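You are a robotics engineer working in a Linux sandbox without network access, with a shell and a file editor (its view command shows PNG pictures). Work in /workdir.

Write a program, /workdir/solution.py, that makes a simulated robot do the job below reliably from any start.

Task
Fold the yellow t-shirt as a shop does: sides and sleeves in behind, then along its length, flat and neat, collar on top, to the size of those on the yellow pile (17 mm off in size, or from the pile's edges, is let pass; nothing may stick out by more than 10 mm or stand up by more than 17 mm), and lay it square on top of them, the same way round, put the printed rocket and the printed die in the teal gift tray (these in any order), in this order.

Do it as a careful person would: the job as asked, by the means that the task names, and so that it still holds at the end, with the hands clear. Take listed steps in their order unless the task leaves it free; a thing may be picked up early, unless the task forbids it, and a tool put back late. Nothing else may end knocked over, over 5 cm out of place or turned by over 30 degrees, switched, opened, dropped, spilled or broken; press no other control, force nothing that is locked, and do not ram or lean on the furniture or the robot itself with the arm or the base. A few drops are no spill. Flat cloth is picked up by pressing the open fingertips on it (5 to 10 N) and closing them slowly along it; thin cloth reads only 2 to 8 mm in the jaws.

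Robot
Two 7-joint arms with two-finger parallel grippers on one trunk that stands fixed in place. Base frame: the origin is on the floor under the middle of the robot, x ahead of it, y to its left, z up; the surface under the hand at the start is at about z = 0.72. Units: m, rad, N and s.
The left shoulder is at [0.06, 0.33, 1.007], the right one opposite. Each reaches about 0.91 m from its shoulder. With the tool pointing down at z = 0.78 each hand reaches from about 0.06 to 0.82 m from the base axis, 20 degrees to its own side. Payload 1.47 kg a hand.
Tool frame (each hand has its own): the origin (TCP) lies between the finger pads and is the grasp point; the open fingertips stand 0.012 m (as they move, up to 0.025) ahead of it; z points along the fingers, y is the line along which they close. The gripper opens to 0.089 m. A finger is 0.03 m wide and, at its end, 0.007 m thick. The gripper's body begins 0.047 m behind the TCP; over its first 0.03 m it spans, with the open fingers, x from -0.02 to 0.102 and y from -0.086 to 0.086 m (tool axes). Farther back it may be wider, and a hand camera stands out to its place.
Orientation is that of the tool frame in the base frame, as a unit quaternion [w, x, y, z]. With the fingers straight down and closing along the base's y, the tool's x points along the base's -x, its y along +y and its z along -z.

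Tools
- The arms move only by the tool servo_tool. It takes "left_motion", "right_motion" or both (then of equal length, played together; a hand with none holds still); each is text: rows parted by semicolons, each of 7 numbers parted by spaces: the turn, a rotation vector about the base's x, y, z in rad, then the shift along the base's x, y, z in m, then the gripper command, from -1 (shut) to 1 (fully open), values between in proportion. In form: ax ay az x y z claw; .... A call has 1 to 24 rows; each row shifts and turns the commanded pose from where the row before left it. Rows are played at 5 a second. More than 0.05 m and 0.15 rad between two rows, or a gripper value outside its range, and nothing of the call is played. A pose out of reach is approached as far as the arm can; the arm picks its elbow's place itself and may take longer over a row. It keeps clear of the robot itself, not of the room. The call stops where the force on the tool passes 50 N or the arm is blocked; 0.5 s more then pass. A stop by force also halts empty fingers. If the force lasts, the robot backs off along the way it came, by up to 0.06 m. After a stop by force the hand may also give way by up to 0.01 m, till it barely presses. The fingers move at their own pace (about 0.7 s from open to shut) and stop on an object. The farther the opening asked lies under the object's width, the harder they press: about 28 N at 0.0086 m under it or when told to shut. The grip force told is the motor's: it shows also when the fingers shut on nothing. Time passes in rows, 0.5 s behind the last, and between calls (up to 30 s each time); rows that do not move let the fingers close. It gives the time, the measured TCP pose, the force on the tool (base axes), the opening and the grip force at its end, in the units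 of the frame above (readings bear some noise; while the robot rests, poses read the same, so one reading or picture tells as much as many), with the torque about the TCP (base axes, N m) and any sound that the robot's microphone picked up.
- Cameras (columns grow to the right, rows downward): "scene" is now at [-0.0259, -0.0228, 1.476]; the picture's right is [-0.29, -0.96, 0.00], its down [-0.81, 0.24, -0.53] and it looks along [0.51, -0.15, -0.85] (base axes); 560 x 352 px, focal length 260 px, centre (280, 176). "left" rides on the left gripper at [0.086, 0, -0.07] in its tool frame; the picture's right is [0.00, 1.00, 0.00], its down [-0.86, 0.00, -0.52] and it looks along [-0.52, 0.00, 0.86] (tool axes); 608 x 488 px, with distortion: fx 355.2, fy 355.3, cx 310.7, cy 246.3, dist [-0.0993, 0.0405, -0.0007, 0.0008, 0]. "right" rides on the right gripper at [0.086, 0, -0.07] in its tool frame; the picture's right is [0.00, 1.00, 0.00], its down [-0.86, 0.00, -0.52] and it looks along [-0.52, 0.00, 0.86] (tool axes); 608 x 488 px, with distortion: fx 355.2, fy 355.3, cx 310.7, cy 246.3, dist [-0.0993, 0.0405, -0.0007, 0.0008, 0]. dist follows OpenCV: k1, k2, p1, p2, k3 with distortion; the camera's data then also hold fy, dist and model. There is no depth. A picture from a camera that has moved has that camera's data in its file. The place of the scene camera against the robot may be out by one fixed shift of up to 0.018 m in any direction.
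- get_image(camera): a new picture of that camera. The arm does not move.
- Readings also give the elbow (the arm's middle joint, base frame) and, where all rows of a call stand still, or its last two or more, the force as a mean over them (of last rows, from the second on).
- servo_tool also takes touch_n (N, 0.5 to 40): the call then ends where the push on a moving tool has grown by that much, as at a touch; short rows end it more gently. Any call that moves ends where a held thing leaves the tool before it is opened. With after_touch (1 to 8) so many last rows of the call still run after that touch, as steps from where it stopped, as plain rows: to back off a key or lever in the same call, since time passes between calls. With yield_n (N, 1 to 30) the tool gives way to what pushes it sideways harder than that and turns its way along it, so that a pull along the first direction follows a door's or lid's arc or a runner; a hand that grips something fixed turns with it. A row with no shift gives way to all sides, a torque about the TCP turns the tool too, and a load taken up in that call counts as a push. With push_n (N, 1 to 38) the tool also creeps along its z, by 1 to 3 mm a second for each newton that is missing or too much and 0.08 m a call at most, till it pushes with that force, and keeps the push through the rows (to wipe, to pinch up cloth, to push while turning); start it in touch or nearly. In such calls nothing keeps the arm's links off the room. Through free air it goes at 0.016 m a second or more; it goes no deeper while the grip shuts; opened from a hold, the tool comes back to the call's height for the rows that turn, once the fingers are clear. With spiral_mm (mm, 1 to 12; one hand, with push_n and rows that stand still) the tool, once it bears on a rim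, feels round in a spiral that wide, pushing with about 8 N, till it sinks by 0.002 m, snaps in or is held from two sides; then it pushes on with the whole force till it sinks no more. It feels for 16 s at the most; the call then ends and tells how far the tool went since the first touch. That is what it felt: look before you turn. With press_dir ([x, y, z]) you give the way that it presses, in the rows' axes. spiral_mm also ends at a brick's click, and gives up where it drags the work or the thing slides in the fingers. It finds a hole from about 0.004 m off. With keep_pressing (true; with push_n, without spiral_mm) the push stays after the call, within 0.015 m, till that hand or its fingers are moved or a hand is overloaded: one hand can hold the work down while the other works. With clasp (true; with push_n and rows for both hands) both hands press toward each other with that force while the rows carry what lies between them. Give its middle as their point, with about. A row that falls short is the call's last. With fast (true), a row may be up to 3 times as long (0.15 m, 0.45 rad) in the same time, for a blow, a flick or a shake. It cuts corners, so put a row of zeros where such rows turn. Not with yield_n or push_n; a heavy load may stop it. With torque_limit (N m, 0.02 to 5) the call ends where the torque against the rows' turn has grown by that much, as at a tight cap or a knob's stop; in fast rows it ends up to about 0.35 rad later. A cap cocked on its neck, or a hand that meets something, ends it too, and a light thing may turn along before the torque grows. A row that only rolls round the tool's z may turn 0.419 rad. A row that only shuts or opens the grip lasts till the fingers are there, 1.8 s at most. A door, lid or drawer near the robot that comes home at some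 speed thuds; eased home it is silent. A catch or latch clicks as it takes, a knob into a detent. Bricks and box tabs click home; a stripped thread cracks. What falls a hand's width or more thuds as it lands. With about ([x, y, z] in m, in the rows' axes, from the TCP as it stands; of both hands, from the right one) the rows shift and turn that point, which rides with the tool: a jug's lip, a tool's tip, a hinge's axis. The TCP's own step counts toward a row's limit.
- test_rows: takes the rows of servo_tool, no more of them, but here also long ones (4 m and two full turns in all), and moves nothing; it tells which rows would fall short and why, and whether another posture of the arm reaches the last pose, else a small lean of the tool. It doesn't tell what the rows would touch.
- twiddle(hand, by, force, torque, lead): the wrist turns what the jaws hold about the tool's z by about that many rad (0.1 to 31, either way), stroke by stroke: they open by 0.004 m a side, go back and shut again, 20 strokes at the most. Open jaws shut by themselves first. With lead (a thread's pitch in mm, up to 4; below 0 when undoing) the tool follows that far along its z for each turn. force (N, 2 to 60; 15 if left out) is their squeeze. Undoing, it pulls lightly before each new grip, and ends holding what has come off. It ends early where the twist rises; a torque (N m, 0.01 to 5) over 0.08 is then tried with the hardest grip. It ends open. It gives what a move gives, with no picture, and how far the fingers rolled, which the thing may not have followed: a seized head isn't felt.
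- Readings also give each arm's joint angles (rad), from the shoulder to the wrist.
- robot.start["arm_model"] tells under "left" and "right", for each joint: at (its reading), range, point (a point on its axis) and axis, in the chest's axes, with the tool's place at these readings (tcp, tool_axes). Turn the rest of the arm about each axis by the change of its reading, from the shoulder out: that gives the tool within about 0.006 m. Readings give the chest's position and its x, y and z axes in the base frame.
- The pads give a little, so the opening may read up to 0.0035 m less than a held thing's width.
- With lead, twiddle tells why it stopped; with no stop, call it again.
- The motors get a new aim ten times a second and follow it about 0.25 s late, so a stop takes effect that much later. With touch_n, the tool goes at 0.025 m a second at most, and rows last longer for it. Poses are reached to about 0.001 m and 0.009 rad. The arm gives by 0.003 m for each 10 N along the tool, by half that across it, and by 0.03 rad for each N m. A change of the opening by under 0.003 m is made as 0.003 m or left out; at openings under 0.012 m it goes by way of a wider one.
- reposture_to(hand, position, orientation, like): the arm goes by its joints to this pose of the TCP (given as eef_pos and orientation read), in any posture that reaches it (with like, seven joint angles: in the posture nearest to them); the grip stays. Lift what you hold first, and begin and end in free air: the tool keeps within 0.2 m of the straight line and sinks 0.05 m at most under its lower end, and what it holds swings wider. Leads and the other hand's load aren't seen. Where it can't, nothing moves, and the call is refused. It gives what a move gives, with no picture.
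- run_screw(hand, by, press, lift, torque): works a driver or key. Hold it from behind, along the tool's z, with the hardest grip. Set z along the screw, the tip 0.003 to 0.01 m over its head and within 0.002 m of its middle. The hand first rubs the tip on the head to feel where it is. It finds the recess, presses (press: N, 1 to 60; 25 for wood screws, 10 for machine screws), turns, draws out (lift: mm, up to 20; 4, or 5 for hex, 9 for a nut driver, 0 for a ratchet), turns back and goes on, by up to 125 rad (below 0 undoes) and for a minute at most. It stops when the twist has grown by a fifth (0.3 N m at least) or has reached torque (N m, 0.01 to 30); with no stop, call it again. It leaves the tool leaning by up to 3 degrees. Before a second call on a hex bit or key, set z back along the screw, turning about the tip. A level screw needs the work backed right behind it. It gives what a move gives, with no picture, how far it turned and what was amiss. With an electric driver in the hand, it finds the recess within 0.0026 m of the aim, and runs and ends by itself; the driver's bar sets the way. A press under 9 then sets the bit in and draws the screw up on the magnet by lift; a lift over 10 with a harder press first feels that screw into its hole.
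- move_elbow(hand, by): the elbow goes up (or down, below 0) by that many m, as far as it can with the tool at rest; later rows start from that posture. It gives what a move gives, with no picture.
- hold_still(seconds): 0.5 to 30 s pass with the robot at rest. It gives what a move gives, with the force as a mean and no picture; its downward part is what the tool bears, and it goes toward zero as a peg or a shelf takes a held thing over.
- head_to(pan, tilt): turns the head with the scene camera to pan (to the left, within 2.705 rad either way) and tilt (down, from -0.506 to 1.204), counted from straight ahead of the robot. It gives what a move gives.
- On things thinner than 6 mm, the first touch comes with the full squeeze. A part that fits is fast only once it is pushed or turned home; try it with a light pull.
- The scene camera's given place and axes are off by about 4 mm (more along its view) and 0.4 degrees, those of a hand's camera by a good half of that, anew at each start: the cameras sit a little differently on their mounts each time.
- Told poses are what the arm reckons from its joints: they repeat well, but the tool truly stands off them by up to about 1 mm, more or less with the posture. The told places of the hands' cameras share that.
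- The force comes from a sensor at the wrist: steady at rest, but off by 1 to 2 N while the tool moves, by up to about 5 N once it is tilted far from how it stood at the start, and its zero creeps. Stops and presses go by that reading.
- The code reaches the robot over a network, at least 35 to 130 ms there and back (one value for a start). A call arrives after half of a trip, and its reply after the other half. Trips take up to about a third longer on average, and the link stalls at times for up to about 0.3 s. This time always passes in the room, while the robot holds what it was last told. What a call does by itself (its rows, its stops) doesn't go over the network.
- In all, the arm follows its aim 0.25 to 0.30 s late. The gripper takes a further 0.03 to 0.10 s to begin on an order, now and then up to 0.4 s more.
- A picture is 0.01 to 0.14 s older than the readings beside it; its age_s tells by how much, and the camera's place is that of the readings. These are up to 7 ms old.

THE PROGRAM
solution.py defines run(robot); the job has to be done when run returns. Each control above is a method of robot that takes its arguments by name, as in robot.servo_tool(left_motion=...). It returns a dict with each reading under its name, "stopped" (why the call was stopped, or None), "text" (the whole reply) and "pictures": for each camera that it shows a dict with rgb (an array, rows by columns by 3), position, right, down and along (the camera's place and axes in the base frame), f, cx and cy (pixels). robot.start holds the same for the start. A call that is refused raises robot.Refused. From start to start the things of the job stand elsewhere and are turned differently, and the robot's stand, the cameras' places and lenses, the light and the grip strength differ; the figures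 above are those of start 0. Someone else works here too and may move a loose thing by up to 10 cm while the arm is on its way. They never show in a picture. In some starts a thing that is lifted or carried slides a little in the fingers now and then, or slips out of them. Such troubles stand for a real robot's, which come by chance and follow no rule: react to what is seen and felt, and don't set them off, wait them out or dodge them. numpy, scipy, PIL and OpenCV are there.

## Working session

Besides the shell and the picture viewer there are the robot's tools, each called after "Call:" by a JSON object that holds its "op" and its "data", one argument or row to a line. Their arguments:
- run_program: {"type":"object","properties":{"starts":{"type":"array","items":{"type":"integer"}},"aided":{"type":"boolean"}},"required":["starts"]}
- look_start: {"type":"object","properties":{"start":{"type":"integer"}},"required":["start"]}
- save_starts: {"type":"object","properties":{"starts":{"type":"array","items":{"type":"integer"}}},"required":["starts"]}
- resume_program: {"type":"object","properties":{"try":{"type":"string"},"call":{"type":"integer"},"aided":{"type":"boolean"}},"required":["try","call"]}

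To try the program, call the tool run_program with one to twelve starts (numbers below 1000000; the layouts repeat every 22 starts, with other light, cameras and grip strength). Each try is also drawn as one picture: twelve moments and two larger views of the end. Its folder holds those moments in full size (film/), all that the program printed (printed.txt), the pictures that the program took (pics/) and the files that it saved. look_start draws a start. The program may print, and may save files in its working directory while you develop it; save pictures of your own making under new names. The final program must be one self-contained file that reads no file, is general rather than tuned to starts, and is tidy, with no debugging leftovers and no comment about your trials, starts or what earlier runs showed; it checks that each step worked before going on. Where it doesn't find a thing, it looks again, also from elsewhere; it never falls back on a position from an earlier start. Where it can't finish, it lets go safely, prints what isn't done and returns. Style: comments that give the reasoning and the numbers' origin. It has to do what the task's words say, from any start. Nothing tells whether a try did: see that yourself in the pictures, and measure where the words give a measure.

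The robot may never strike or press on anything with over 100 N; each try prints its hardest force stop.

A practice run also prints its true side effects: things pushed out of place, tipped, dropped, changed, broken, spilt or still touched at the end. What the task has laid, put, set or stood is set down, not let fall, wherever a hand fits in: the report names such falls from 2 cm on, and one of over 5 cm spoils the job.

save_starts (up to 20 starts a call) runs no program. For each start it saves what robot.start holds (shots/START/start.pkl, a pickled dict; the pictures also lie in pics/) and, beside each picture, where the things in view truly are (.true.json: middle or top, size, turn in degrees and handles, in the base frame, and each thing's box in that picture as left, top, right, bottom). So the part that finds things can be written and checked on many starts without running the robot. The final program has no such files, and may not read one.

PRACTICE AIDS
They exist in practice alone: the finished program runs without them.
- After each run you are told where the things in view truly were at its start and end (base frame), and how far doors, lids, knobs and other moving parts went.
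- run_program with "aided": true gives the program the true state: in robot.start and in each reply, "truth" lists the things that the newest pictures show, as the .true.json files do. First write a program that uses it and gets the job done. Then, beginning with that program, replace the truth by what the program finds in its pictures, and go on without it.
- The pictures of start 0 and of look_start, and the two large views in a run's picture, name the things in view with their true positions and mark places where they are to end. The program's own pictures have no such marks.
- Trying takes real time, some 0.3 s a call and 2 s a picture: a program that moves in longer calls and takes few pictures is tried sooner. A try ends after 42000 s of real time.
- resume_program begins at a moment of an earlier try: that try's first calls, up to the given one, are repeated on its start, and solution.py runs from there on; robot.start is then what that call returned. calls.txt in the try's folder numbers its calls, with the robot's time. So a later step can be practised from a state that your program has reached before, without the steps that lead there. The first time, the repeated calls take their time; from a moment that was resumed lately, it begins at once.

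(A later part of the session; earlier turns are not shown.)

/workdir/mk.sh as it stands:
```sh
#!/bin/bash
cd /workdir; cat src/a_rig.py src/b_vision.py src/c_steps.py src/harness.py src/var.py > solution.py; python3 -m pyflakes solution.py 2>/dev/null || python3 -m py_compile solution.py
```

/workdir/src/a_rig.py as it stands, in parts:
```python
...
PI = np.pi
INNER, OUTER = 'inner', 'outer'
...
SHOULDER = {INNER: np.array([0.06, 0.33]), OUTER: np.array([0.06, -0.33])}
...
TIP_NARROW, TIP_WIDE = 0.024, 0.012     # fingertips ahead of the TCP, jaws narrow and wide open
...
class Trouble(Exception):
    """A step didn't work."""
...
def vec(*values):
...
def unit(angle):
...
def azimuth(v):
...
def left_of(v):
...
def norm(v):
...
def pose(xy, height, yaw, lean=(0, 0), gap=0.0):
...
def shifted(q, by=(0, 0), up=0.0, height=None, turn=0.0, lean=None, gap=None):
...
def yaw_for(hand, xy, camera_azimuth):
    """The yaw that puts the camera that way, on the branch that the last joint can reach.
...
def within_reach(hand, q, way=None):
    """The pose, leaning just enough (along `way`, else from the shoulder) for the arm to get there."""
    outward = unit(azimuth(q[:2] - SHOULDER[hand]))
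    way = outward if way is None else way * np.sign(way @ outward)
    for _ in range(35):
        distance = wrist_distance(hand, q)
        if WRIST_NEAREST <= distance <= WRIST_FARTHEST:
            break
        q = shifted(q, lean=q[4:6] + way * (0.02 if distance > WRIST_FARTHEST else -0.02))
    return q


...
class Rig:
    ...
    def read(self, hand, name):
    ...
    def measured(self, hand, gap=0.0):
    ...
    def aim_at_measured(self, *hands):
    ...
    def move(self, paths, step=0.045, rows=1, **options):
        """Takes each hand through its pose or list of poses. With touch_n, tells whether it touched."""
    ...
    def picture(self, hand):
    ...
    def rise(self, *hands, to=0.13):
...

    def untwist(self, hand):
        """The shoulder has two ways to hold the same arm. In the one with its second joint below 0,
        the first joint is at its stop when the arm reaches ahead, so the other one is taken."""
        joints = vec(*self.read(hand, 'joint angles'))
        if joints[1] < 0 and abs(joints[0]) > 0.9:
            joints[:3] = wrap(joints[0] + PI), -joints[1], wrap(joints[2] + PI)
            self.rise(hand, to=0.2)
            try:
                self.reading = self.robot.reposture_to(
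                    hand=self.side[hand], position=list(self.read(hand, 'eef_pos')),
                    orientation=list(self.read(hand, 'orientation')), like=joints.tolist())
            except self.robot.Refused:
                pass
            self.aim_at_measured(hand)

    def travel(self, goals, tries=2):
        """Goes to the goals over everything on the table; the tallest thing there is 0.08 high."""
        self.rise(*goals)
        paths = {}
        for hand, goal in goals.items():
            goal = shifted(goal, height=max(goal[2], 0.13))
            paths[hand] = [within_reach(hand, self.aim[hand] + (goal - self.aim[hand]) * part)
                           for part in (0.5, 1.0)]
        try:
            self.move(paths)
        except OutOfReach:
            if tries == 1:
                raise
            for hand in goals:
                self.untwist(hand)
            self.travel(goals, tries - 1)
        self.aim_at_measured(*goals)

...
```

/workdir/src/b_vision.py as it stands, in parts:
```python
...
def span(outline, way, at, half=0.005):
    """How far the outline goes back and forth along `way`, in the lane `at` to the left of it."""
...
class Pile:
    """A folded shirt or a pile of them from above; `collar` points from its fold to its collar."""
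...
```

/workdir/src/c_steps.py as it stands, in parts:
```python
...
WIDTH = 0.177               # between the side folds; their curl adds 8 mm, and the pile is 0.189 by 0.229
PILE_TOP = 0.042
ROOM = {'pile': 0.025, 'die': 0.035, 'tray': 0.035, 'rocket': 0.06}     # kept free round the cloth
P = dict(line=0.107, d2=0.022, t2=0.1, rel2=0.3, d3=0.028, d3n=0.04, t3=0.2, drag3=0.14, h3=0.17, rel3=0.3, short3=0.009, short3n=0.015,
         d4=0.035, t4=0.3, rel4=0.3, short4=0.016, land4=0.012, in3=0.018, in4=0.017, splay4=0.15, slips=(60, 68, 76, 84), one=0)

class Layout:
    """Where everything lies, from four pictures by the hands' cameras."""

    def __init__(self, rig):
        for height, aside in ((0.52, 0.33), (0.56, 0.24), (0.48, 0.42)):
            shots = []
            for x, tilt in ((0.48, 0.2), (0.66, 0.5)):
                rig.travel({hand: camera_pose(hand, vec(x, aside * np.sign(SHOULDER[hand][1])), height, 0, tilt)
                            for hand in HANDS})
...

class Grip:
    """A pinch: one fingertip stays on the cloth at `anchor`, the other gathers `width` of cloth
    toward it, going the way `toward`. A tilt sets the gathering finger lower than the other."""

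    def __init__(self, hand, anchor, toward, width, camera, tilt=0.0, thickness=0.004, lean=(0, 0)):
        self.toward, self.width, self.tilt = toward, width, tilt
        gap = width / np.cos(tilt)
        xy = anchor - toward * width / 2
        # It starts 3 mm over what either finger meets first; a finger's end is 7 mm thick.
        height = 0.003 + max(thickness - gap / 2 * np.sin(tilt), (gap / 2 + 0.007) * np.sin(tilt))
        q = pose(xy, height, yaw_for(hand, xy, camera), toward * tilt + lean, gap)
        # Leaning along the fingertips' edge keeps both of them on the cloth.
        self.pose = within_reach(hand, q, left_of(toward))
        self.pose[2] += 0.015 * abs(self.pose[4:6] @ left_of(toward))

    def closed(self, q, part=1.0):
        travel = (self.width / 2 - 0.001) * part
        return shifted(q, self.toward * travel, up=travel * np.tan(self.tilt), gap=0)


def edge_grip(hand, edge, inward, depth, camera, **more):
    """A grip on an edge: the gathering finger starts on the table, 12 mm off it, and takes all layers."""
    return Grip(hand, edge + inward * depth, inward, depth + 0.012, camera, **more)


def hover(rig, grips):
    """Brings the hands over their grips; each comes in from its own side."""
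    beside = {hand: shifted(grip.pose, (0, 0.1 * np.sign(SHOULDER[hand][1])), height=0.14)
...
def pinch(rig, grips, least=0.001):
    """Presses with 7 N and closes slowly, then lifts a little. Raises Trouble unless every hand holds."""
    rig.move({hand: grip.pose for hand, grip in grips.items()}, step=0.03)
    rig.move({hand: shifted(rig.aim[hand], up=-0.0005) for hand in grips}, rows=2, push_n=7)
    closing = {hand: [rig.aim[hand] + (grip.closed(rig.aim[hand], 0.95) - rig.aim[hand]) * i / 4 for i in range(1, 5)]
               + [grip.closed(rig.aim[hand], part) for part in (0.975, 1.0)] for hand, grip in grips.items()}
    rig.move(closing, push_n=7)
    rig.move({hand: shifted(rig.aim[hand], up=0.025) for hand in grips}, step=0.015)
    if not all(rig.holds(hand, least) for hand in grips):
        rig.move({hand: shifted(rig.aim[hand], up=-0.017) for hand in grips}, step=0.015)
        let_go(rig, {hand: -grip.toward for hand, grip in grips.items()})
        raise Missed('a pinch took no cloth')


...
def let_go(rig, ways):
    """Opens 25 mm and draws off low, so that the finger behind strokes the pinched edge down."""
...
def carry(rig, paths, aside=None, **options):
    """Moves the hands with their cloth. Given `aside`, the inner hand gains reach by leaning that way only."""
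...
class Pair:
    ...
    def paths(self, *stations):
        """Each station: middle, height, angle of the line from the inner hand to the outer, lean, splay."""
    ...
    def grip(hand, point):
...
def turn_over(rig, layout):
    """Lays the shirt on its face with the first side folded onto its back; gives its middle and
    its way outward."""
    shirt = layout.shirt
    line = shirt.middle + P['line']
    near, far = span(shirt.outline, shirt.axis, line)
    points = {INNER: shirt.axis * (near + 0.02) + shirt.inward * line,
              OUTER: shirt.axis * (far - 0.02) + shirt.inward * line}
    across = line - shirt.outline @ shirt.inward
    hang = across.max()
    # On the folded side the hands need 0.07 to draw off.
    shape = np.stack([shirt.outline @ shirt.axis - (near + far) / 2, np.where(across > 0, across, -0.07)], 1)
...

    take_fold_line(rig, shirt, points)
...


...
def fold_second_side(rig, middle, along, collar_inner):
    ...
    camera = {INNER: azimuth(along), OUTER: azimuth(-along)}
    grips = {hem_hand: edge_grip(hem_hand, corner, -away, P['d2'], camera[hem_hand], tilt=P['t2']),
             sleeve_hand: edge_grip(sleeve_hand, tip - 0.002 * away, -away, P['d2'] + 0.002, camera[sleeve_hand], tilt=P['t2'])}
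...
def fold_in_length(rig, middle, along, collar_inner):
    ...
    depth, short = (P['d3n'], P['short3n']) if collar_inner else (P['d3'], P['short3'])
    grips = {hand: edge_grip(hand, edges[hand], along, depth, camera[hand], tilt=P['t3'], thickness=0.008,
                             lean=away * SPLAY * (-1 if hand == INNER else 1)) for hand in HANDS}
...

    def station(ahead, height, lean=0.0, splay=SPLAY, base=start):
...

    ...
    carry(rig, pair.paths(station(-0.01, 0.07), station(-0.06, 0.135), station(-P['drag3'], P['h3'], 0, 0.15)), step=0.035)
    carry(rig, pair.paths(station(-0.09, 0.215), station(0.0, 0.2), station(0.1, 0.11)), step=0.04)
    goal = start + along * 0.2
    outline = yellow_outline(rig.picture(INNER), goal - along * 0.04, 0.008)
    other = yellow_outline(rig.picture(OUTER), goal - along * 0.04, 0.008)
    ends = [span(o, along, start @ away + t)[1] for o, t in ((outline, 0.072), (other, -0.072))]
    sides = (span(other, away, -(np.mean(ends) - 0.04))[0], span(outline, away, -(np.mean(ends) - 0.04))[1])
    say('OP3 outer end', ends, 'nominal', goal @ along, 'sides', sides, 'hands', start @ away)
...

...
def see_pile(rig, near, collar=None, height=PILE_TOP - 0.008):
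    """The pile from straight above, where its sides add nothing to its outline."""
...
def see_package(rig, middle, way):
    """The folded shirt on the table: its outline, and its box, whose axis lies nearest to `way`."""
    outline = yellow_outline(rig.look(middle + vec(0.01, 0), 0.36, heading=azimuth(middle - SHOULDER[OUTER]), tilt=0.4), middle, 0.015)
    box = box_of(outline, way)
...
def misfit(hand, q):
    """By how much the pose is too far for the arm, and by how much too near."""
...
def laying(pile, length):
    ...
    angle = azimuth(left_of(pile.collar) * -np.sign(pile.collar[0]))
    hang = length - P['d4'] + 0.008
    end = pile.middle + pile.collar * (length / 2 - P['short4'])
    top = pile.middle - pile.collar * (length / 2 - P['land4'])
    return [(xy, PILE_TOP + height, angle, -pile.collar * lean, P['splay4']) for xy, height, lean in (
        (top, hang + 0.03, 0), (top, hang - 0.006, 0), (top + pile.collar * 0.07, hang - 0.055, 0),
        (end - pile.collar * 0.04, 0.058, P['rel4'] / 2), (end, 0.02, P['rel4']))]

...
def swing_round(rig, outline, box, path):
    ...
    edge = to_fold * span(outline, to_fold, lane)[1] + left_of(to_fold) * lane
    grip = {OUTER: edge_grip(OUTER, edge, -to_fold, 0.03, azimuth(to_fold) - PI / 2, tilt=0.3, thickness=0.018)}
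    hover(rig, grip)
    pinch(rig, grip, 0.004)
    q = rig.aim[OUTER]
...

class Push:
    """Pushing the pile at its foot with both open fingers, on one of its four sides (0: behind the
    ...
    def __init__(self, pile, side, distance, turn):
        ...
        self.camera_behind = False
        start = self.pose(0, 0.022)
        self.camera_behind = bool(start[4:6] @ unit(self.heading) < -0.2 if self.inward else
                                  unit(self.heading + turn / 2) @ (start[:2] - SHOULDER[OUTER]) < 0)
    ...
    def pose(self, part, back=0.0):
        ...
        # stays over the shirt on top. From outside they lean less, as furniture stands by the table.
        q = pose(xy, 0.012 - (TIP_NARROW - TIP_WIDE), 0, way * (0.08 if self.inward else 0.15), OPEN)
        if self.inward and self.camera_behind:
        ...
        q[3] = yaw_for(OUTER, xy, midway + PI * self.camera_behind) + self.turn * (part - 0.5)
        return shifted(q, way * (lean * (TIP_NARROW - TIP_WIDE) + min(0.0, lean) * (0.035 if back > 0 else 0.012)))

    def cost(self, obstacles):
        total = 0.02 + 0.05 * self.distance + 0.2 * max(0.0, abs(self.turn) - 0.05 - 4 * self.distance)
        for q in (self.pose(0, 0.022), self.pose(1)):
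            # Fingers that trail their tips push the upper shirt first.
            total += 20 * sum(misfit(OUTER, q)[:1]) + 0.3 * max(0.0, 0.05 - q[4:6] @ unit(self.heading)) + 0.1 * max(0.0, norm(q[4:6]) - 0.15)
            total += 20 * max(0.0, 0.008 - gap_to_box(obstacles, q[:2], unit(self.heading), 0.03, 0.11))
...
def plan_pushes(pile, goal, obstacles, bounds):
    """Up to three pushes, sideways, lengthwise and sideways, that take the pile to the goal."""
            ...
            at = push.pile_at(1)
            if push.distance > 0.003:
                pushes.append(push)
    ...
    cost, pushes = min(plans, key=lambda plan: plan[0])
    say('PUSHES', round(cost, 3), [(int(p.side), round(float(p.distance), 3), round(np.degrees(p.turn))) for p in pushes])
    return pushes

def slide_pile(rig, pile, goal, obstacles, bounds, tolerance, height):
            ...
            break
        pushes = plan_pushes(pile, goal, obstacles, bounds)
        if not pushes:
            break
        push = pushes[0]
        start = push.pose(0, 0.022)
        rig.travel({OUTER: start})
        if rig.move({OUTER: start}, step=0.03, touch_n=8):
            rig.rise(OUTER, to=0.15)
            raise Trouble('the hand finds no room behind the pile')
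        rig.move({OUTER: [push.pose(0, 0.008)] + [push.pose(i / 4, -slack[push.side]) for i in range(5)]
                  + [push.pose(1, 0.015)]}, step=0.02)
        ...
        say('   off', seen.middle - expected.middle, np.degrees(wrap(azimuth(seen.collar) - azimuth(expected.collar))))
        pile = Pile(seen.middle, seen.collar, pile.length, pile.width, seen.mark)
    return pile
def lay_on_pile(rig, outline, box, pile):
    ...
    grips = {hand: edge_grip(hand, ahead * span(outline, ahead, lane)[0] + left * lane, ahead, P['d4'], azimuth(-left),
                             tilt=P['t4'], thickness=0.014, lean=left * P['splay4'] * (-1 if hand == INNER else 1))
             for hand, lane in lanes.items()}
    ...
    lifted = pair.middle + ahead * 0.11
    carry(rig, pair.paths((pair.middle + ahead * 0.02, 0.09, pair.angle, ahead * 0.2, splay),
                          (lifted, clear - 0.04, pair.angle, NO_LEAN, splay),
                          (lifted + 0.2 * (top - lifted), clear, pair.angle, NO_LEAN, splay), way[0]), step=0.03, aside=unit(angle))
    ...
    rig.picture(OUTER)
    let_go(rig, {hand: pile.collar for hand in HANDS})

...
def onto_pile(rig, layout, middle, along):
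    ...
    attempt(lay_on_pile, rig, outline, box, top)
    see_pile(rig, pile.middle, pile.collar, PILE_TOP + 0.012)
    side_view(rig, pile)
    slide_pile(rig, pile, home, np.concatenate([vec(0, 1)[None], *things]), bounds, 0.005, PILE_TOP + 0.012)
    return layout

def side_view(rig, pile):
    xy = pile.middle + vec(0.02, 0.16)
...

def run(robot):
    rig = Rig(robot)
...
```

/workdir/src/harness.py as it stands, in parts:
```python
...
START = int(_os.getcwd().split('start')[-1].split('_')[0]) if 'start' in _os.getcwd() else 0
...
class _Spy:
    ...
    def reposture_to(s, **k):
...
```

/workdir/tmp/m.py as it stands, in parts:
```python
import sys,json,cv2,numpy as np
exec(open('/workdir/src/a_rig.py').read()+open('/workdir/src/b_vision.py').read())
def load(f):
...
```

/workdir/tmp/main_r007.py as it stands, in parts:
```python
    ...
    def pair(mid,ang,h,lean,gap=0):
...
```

View /workdir/tmp/a.png

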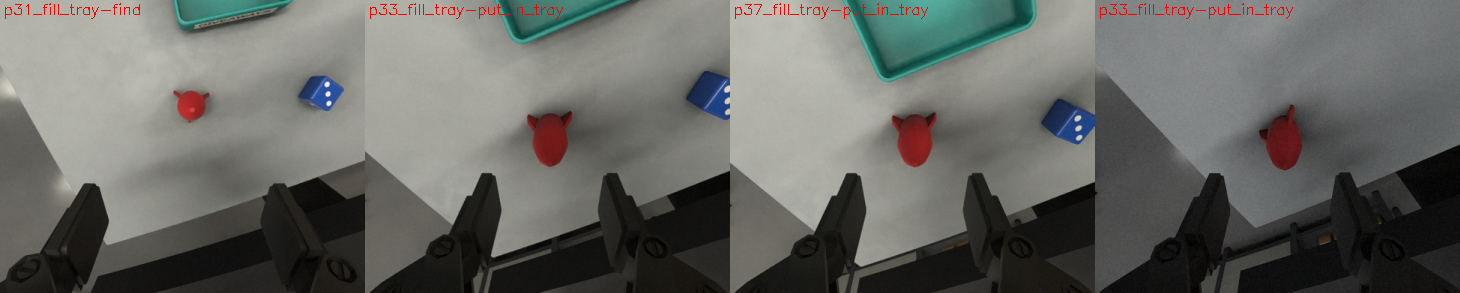

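```bash
cd /workdir && cp src/c_steps.py tmp/c_steps_r013.py && python3 - <<'EOF'
import re
def sub(s,a,b,n=1):
    assert s.count(a)>=1,a
    assert n!=1 or s.count(a)==1,(s.count(a),a)
    return s.replace(a,b)
f='src/a_rig.py'; s=open(f).read()
a=s[s.index('    def untwist(self, hand):'):s.index('    def travel(self')]
s=sub(s,a,'''    def untwist(self, hand):
        """Left to itself, the shoulder winds its first and third joints against each other till one
        is at its stop. Where it has begun to, the elbow is put back in line with the hand."""
        joints, q = vec(*self.read(hand, 'joint angles')), self.measured(hand)
        sign = -1 if hand == INNER else 1
        ahead = azimuth(q[:2] - SHOULDER[hand])
        twist = joints[0] - sign * ahead
        if abs(twist) > 1.0:
            like = [sign * ahead, joints[1] * np.cos(twist), 0, joints[3], 0, joints[5], sign * (ahead - q[3]) - PI]
            self.rise(hand, to=0.2)
            try:
                self.reading = self.robot.reposture_to(
                    hand=self.side[hand], position=list(self.read(hand, 'eef_pos')),
                    orientation=list(self.read(hand, 'orientation')), like=[float(angle) for angle in like])
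            except self.robot.Refused:
                pass
            self.aim_at_measured(hand)

''')
s=sub(s,'for _ in range(35):','for _ in range(42):')
open(f,'w').write(s)

f='src/c_steps.py'; s=open(f).read()
s=sub(s,s[s.index('P = dict('):s.index('class Layout')],'''P = dict(line_i=0.098, line_o=0.105, d2=0.022, t2=0.1, rel2=0.3, d3=0.028, d3n=0.035, t3=0.2, t3b=0.2, drag3=0.14, h3=0.17, rel3=0.3, short3=0.028, short3n=0.022,
         d4=0.036, t4=0.25, t4b=0.25, rel4=0.3, short4=0.04, land4=0.004, in3=0.018, in4=0.017, splay4=0.15, slips=(60, 68, 76, 84), H3=0.19)


''')
s=sub(s,s[s.index('class Grip:'):s.index('def edge_grip')],'''class Grip:
    """A pinch: one fingertip stays on the cloth at `anchor`, the other gathers `width` of cloth
    toward it, going the way `toward`. A tilt keeps the gathering finger down on the table."""

    def __init__(self, hand, anchor, toward, width, camera, tilt=(0, 0), layers=2, lean=(0, 0)):
        self.anchor, self.toward, self.width, self.tilt, self.layers = anchor, toward, width, tilt, layers
        q = self.closed_by(0)
        q[3:6] += yaw_for(hand, q[:2], camera), *lean
        # Leaning along the fingertips' edge keeps both of them on the cloth. It starts 3 mm clear.
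        self.pose = within_reach(hand, q, left_of(toward))
        self.pose[2] += 0.003 + 0.015 * abs(self.pose[4:6] @ left_of(toward))

    def closed_by(self, part):
        """Resting on whichever finger meets something first; a finger's end is 7 mm thick."""
        tilt = self.tilt[0] + (self.tilt[1] - self.tilt[0]) * min(1.0, 1.4 * part)
        width = self.width * (1 - part)
        gap = width / np.cos(tilt)
        height = max(self.layers * LAYER - gap / 2 * np.sin(tilt), (gap / 2 + 0.007) * np.sin(tilt))
        return pose(self.anchor - self.toward * width / 2, height, 0, self.toward * tilt, gap)

    def closing(self, q):
        """The rows that shut the hand from q. The last two give the fingers time to come home."""
        return [shifted(q + self.closed_by(part) - self.closed_by(0), gap=self.closed_by(part)[6] * (part < 0.9))
                for part in (0.18, 0.36, 0.54, 0.72, 0.9, 0.93, 0.96)]


''')
s=sub(s,'PILE_TOP = 0.042\n','PILE_TOP = 0.042\nLAYER = 0.0009              # what one layer of the shirt adds to the jaws\' opening\n')
s=sub(s,s[s.index("    rig.move({hand: shifted(rig.aim[hand], up=-0.0005) for hand in grips}"):s.index("    rig.move({hand: shifted(rig.aim[hand], up=0.025) for hand in grips}")],'''    # The hands go no deeper while they shut, so the press has to be there first.
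    for _ in range(5):
        rig.move({hand: shifted(rig.aim[hand], up=-0.0005) for hand in grips}, rows=3, push_n=7)
        if all(rig.read(hand, 'contact_force')[2] > 4 for hand in grips):
            break
    rig.move({hand: grip.closing(rig.aim[hand]) for hand, grip in grips.items()}, push_n=7)
''')
s=sub(s,'''    line = shirt.middle + P['line']
    near, far = span(shirt.outline, shirt.axis, line)
    points = {INNER: shirt.axis * (near + 0.02) + shirt.inward * line,
              OUTER: shirt.axis * (far - 0.02) + shirt.inward * line}
''','''    lines = {INNER: shirt.middle + P['line_i'], OUTER: shirt.middle + P['line_o']}
    line = (lines[INNER] + lines[OUTER]) / 2
    near, far = span(shirt.outline, shirt.axis, line)
    points = {INNER: shirt.axis * (near + 0.02) + shirt.inward * lines[INNER],
              OUTER: shirt.axis * (far - 0.02) + shirt.inward * lines[OUTER]}
''')
s=sub(s,"tilt=P['t2'])","tilt=(P['t2'], P['t2']))",2)
s=sub(s,"tilt=P['t3'], thickness=0.008,","tilt=(P['t3'], P['t3b']), layers=4,")
s=sub(s,'''    carry(rig, pair.paths(station(-0.09, 0.215), station(0.0, 0.2), station(0.1, 0.11)), step=0.04)
    goal = start + along * 0.2
''','''    goal = start + along * (0.17 if collar_inner else 0.196)
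    H = P['H3']
    carry(rig, pair.paths(station(-0.26, H + 0.01, base=goal), station(-0.19, H - 0.012, base=goal),
                          station(-0.11, H - 0.09, base=goal)), step=0.04)
''')
s=sub(s,'''    hang = length - P['d4'] + 0.008
''','''    hang = length - P['d4'] - 0.004
''')
s=sub(s,"(top + pile.collar * 0.07, hang - 0.055, 0)","(top + pile.collar * 0.07, hang - 0.065, 0)")
s=sub(s,"(end - pile.collar * 0.04, 0.058,","(end - pile.collar * 0.04, 0.055,")
s=sub(s,"tilt=0.3, thickness=0.018)}","tilt=(0.25, 0.25), layers=4)}")
s=sub(s,"pinch(rig, grip, 0.004)","pinch(rig, grip, 0.003)")
s=sub(s,"tilt=P['t4'], thickness=0.014,","tilt=(P['t4'], P['t4b']), layers=8,")
s=sub(s,"tilt=0.4), middle, 0.015)","tilt=0.4), middle, 0.009)")
s=sub(s,'''    carry(rig, pair.paths((pair.middle + ahead * 0.02, 0.09, pair.angle, ahead * 0.2, splay),
                          (lifted,''','''    carry(rig, pair.paths((pair.middle + ahead * 0.025, 0.09, pair.angle, ahead * 0.2, splay)), step=0.03, aside=unit(angle))
    rig.picture(OUTER)
    rig.picture(INNER)
    carry(rig, pair.paths((lifted,''')
s=sub(s,'''    rig.picture(OUTER)
    rig.head()
''','''    rig.picture(OUTER)
''')
s=sub(s,'''    rig.picture(OUTER)
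    let_go(rig, {hand: pile.collar''','''    let_go(rig, {hand: pile.collar''')
# pushes
s=sub(s,"start = self.pose(0, 0.022)\n        self.camera","start = self.pose(0, CLEAR)\n        self.camera")
s=sub(s,"q = pose(xy, 0.012 - (TIP_NARROW - TIP_WIDE), 0,","q = pose(xy, 0.004 - (TIP_NARROW - TIP_WIDE), 0,")
s=sub(s,"return shifted(q, way * (lean * (TIP_NARROW - TIP_WIDE) + min(0.0, lean) * (0.035 if back > 0 else 0.012)))",
 "return shifted(q, way * (lean * (TIP_NARROW - TIP_WIDE) + min(0.0, lean) * (0.03 if back > 0 else 0.012)),\n                       up=0.015 * abs(np.sin(lean)) + (TIP_NARROW - TIP_WIDE) * (1 - np.cos(lean)))")
s=sub(s,"for q in (self.pose(0, 0.022), self.pose(1)):","for q in (self.pose(0, CLEAR), self.pose(1)):")
s=sub(s,"total += 20 * sum(misfit(OUTER, q)[:1]) +","total += 20 * max(0.0, misfit(OUTER, q)[0] - 0.008) +")
s=sub(s,"class Push:","CLEAR = 0.014               # between the pile and the fingers as they come down\n\n\nclass Push:")
s=sub(s,"if push.distance > 0.003:","if push.distance > max(0.003, min(0.012, 0.1 * abs(lengths).max())):")
s=sub(s,"for p in pushes])\n    return pushes","for p in pushes])\n    return cost, pushes")
s=sub(s,'''        pushes = plan_pushes(pile, goal, obstacles, bounds)
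        if not pushes:
            break
        push = pushes[0]
        start = push.pose(0, 0.022)
        rig.travel({OUTER: start})
        if''','''        cost, pushes = plan_pushes(pile, goal, obstacles, bounds)
        if not pushes or (cost > 0.12 and norm(goal.middle - pile.middle) < tolerance + 0.008):
            break
        push = pushes[0]
        start = push.pose(0, CLEAR)
        rig.travel({OUTER: start})
        rig.move({OUTER: shifted(start, up=0.06)})
        if''')
s=sub(s,"[push.pose(0, 0.008)] +","[push.pose(0, 0.006)] +")
s=sub(s,"pile = Pile(seen.middle, seen.collar, pile.length, pile.width, seen.mark)","pile = seen")
s=sub(s,'''    see_pile(rig, pile.middle, pile.collar, PILE_TOP + 0.012)
    side_view(rig, pile)
''','''    pile = see_pile(rig, pile.middle, pile.collar, PILE_TOP + 0.012)
''')
s=sub(s,s[s.index('def side_view'):s.index('def run(robot)')],'')
open(f,'w').write(s)
EOF
grep -n "0.022" src/c_steps.py | cut -c1-160; sed -n '/^class Push/,/^def plan_pushes/p' src/c_steps.py | sed -n 18,36p
```

```text
8:P = dict(line_i=0.098, line_o=0.105, d2=0.022, t2=0.1, rel2=0.3, d3=0.028, d3n=0.035, t3=0.2, t3b=0.2, drag3=0.14, h3=0.17, rel3=0.3, short3=0.028, short3n=0.
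154:              for hand, way in ways.items()}, step=0.022)
293:        paths[hand] = arc(q, q[:2] - away * (2 * flap - slack), 0.016 if hand == hem_hand else 0.022,
639:        middle, height, headings = thickest_part(outline), 0.022, np.arange(12) * PI / 6
        return Pile(self.pile.middle + unit(self.heading + self.turn * part / 2) * self.distance * part,
                    unit(azimuth(self.pile.collar) + self.turn * part), self.pile.length, self.pile.width)

    def pose(self, part, back=0.0):
        way, midway = unit(self.heading + self.turn * part), self.heading + self.turn / 2
        xy = self.pile_at(part).middle - way * (self.half + 0.014 + back)      # half a finger's width behind
        # Leading with their tips, the fingers push the lowest shirt, which is 21 mm thick, and the hand
        # stays over the shirt on top. From outside they lean less, as furniture stands by the table.
        q = pose(xy, 0.004 - (TIP_NARROW - TIP_WIDE), 0, way * (0.08 if self.inward else 0.15), OPEN)
        if self.inward and self.camera_behind:
            q[4:6] = way * min(0.08, 4 * self.distance * part - 0.45)
        q = within_reach(OUTER, q, way)
        lean = q[4:6] @ way
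        q[3] = yaw_for(OUTER, xy, midway + PI * self.camera_behind) + self.turn * (part - 0.5)
        return shifted(q, way * (lean * (TIP_NARROW - TIP_WIDE) + min(0.0, lean) * (0.03 if back > 0 else 0.012)),
                       up=0.015 * abs(np.sin(lean)) + (TIP_NARROW - TIP_WIDE) * (1 - np.cos(lean)))

    def cost(self, obstacles):
        total = 0.02 + 0.05 * self.distance + 0.2 * max(0.0, abs(self.turn) - 0.05 - 4 * self.distance)
```

```bash
cd /workdir && python3 - <<'EOF'
f='src/c_steps.py'; s=open(f).read()
a=s[s.index("        start = push.pose(0, CLEAR)\n        rig.travel"):s.index("        rig.move({OUTER: [push.pose(0, 0.006)]")]
s=s.replace(a,'''        for back in (CLEAR, 2 * CLEAR, 3 * CLEAR):
            start = push.pose(0, back)
            rig.travel({OUTER: start})
            rig.move({OUTER: shifted(start, up=0.06)})
            if not rig.move({OUTER: start}, step=0.03, touch_n=6):
                break
        else:
            raise Trouble('the hand finds no room behind the pile')
''')
open(f,'w').write(s)
EOF
cat > src/var.py <<'EOF'
P.update([dict(t4=.2, t4b=.2), dict(t4=.3, t4b=.3, t3=.1, t3b=.3), dict(t4=.15, t4b=.45, t3=.15, t3b=.15, H3=.2, d3n=.031)][START // 22 % 3])
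EOF
./mk.sh; sed -n '/^def lay_on_pile/,/^# ----/p' src/c_steps.py; python3 - <<'EOF'
exec(open('/workdir/src/a_rig.py').read()+open('/workdir/src/b_vision.py').read()+open('/workdir/src/c_steps.py').read())
np.set_printoptions(precision=4,suppress=True)
g=edge_grip(INNER,vec(.5,0),vec(1,0),.036,-PI/2,tilt=(.15,.45),layers=8,lean=vec(0,-.15))
print(g.pose); print(np.array(g.closing(g.pose)))
EOF
```

```text
def lay_on_pile(rig, outline, box, pile):
    """Lifts the folded shirt by the corners of its open end, where the pinches lock every layer, and
    lays it on the pile, fold first. Going toward the pile's collar brings the shirt's collar on top."""
    _, ahead, length, _ = box
    left = left_of(ahead)
    sides = span(outline, left, -((outline @ ahead).min() + 0.05))
    lanes = {INNER: sides[1] - P['in4'], OUTER: sides[0] + P['in4']}
    # Both cameras face outward: facing inward, the inner one would end under its forearm.
    grips = {hand: edge_grip(hand, ahead * span(outline, ahead, lane)[0] + left * lane, ahead, P['d4'], azimuth(-left),
                             tilt=(P['t4'], P['t4b']), layers=8, lean=left * P['splay4'] * (-1 if hand == INNER else 1))
             for hand, lane in lanes.items()}
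    hover(rig, grips)
    pinch(rig, grips, 0.003)
    pair = Pair(rig)
    way = laying(pile, length)
    top, clear, angle, _, splay = way[0]
    lifted = pair.middle + ahead * 0.11
    carry(rig, pair.paths((pair.middle + ahead * 0.025, 0.09, pair.angle, ahead * 0.2, splay)), step=0.03, aside=unit(angle))
    rig.picture(OUTER)
    rig.picture(INNER)
    carry(rig, pair.paths((lifted, clear - 0.04, pair.angle, NO_LEAN, splay),
                          (lifted + 0.2 * (top - lifted), clear, pair.angle, NO_LEAN, splay), way[0]), step=0.03, aside=unit(angle))
    rig.picture(OUTER)
    carry(rig, pair.paths(*way[1:]), step=0.025, aside=unit(angle))
    let_go(rig, {hand: pile.collar for hand in HANDS})


# ------------------------------------------------------------------------- the rocket and the die
[ 0.512   0.      0.0099  1.5708  0.15   -0.15    0.0485]
[[ 0.5163  0.      0.0113  1.5708  0.2256 -0.15    0.0404]
 [ 0.5206  0.      0.0121  1.5708  0.3012 -0.15    0.0322]
 [ 0.525   0.      0.0122  1.5708  0.3768 -0.15    0.0237]
 [ 0.5293  0.      0.0115  1.5708  0.45   -0.15    0.0149]
 [ 0.5336  0.      0.0113  1.5708  0.45   -0.15    0.    ]
 [ 0.5343  0.      0.0116  1.5708  0.45   -0.15    0.    ]
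 [ 0.535   0.      0.012   1.5708  0.45   -0.15    0.    ]]
```

```bash
cd /workdir && ls && wc -l src/*.py solution.py
```

```text
__pycache__
lib0.py
lib1.py
mk.sh
pics
runs
shots
solution.py
src
start0
tmp
vis1.py
   292 src/a_rig.py
   221 src/b_vision.py
   757 src/c_steps.py
    40 src/dry.py
    51 src/harness.py
     1 src/var.py
  1322 solution.py
  2684 total
```

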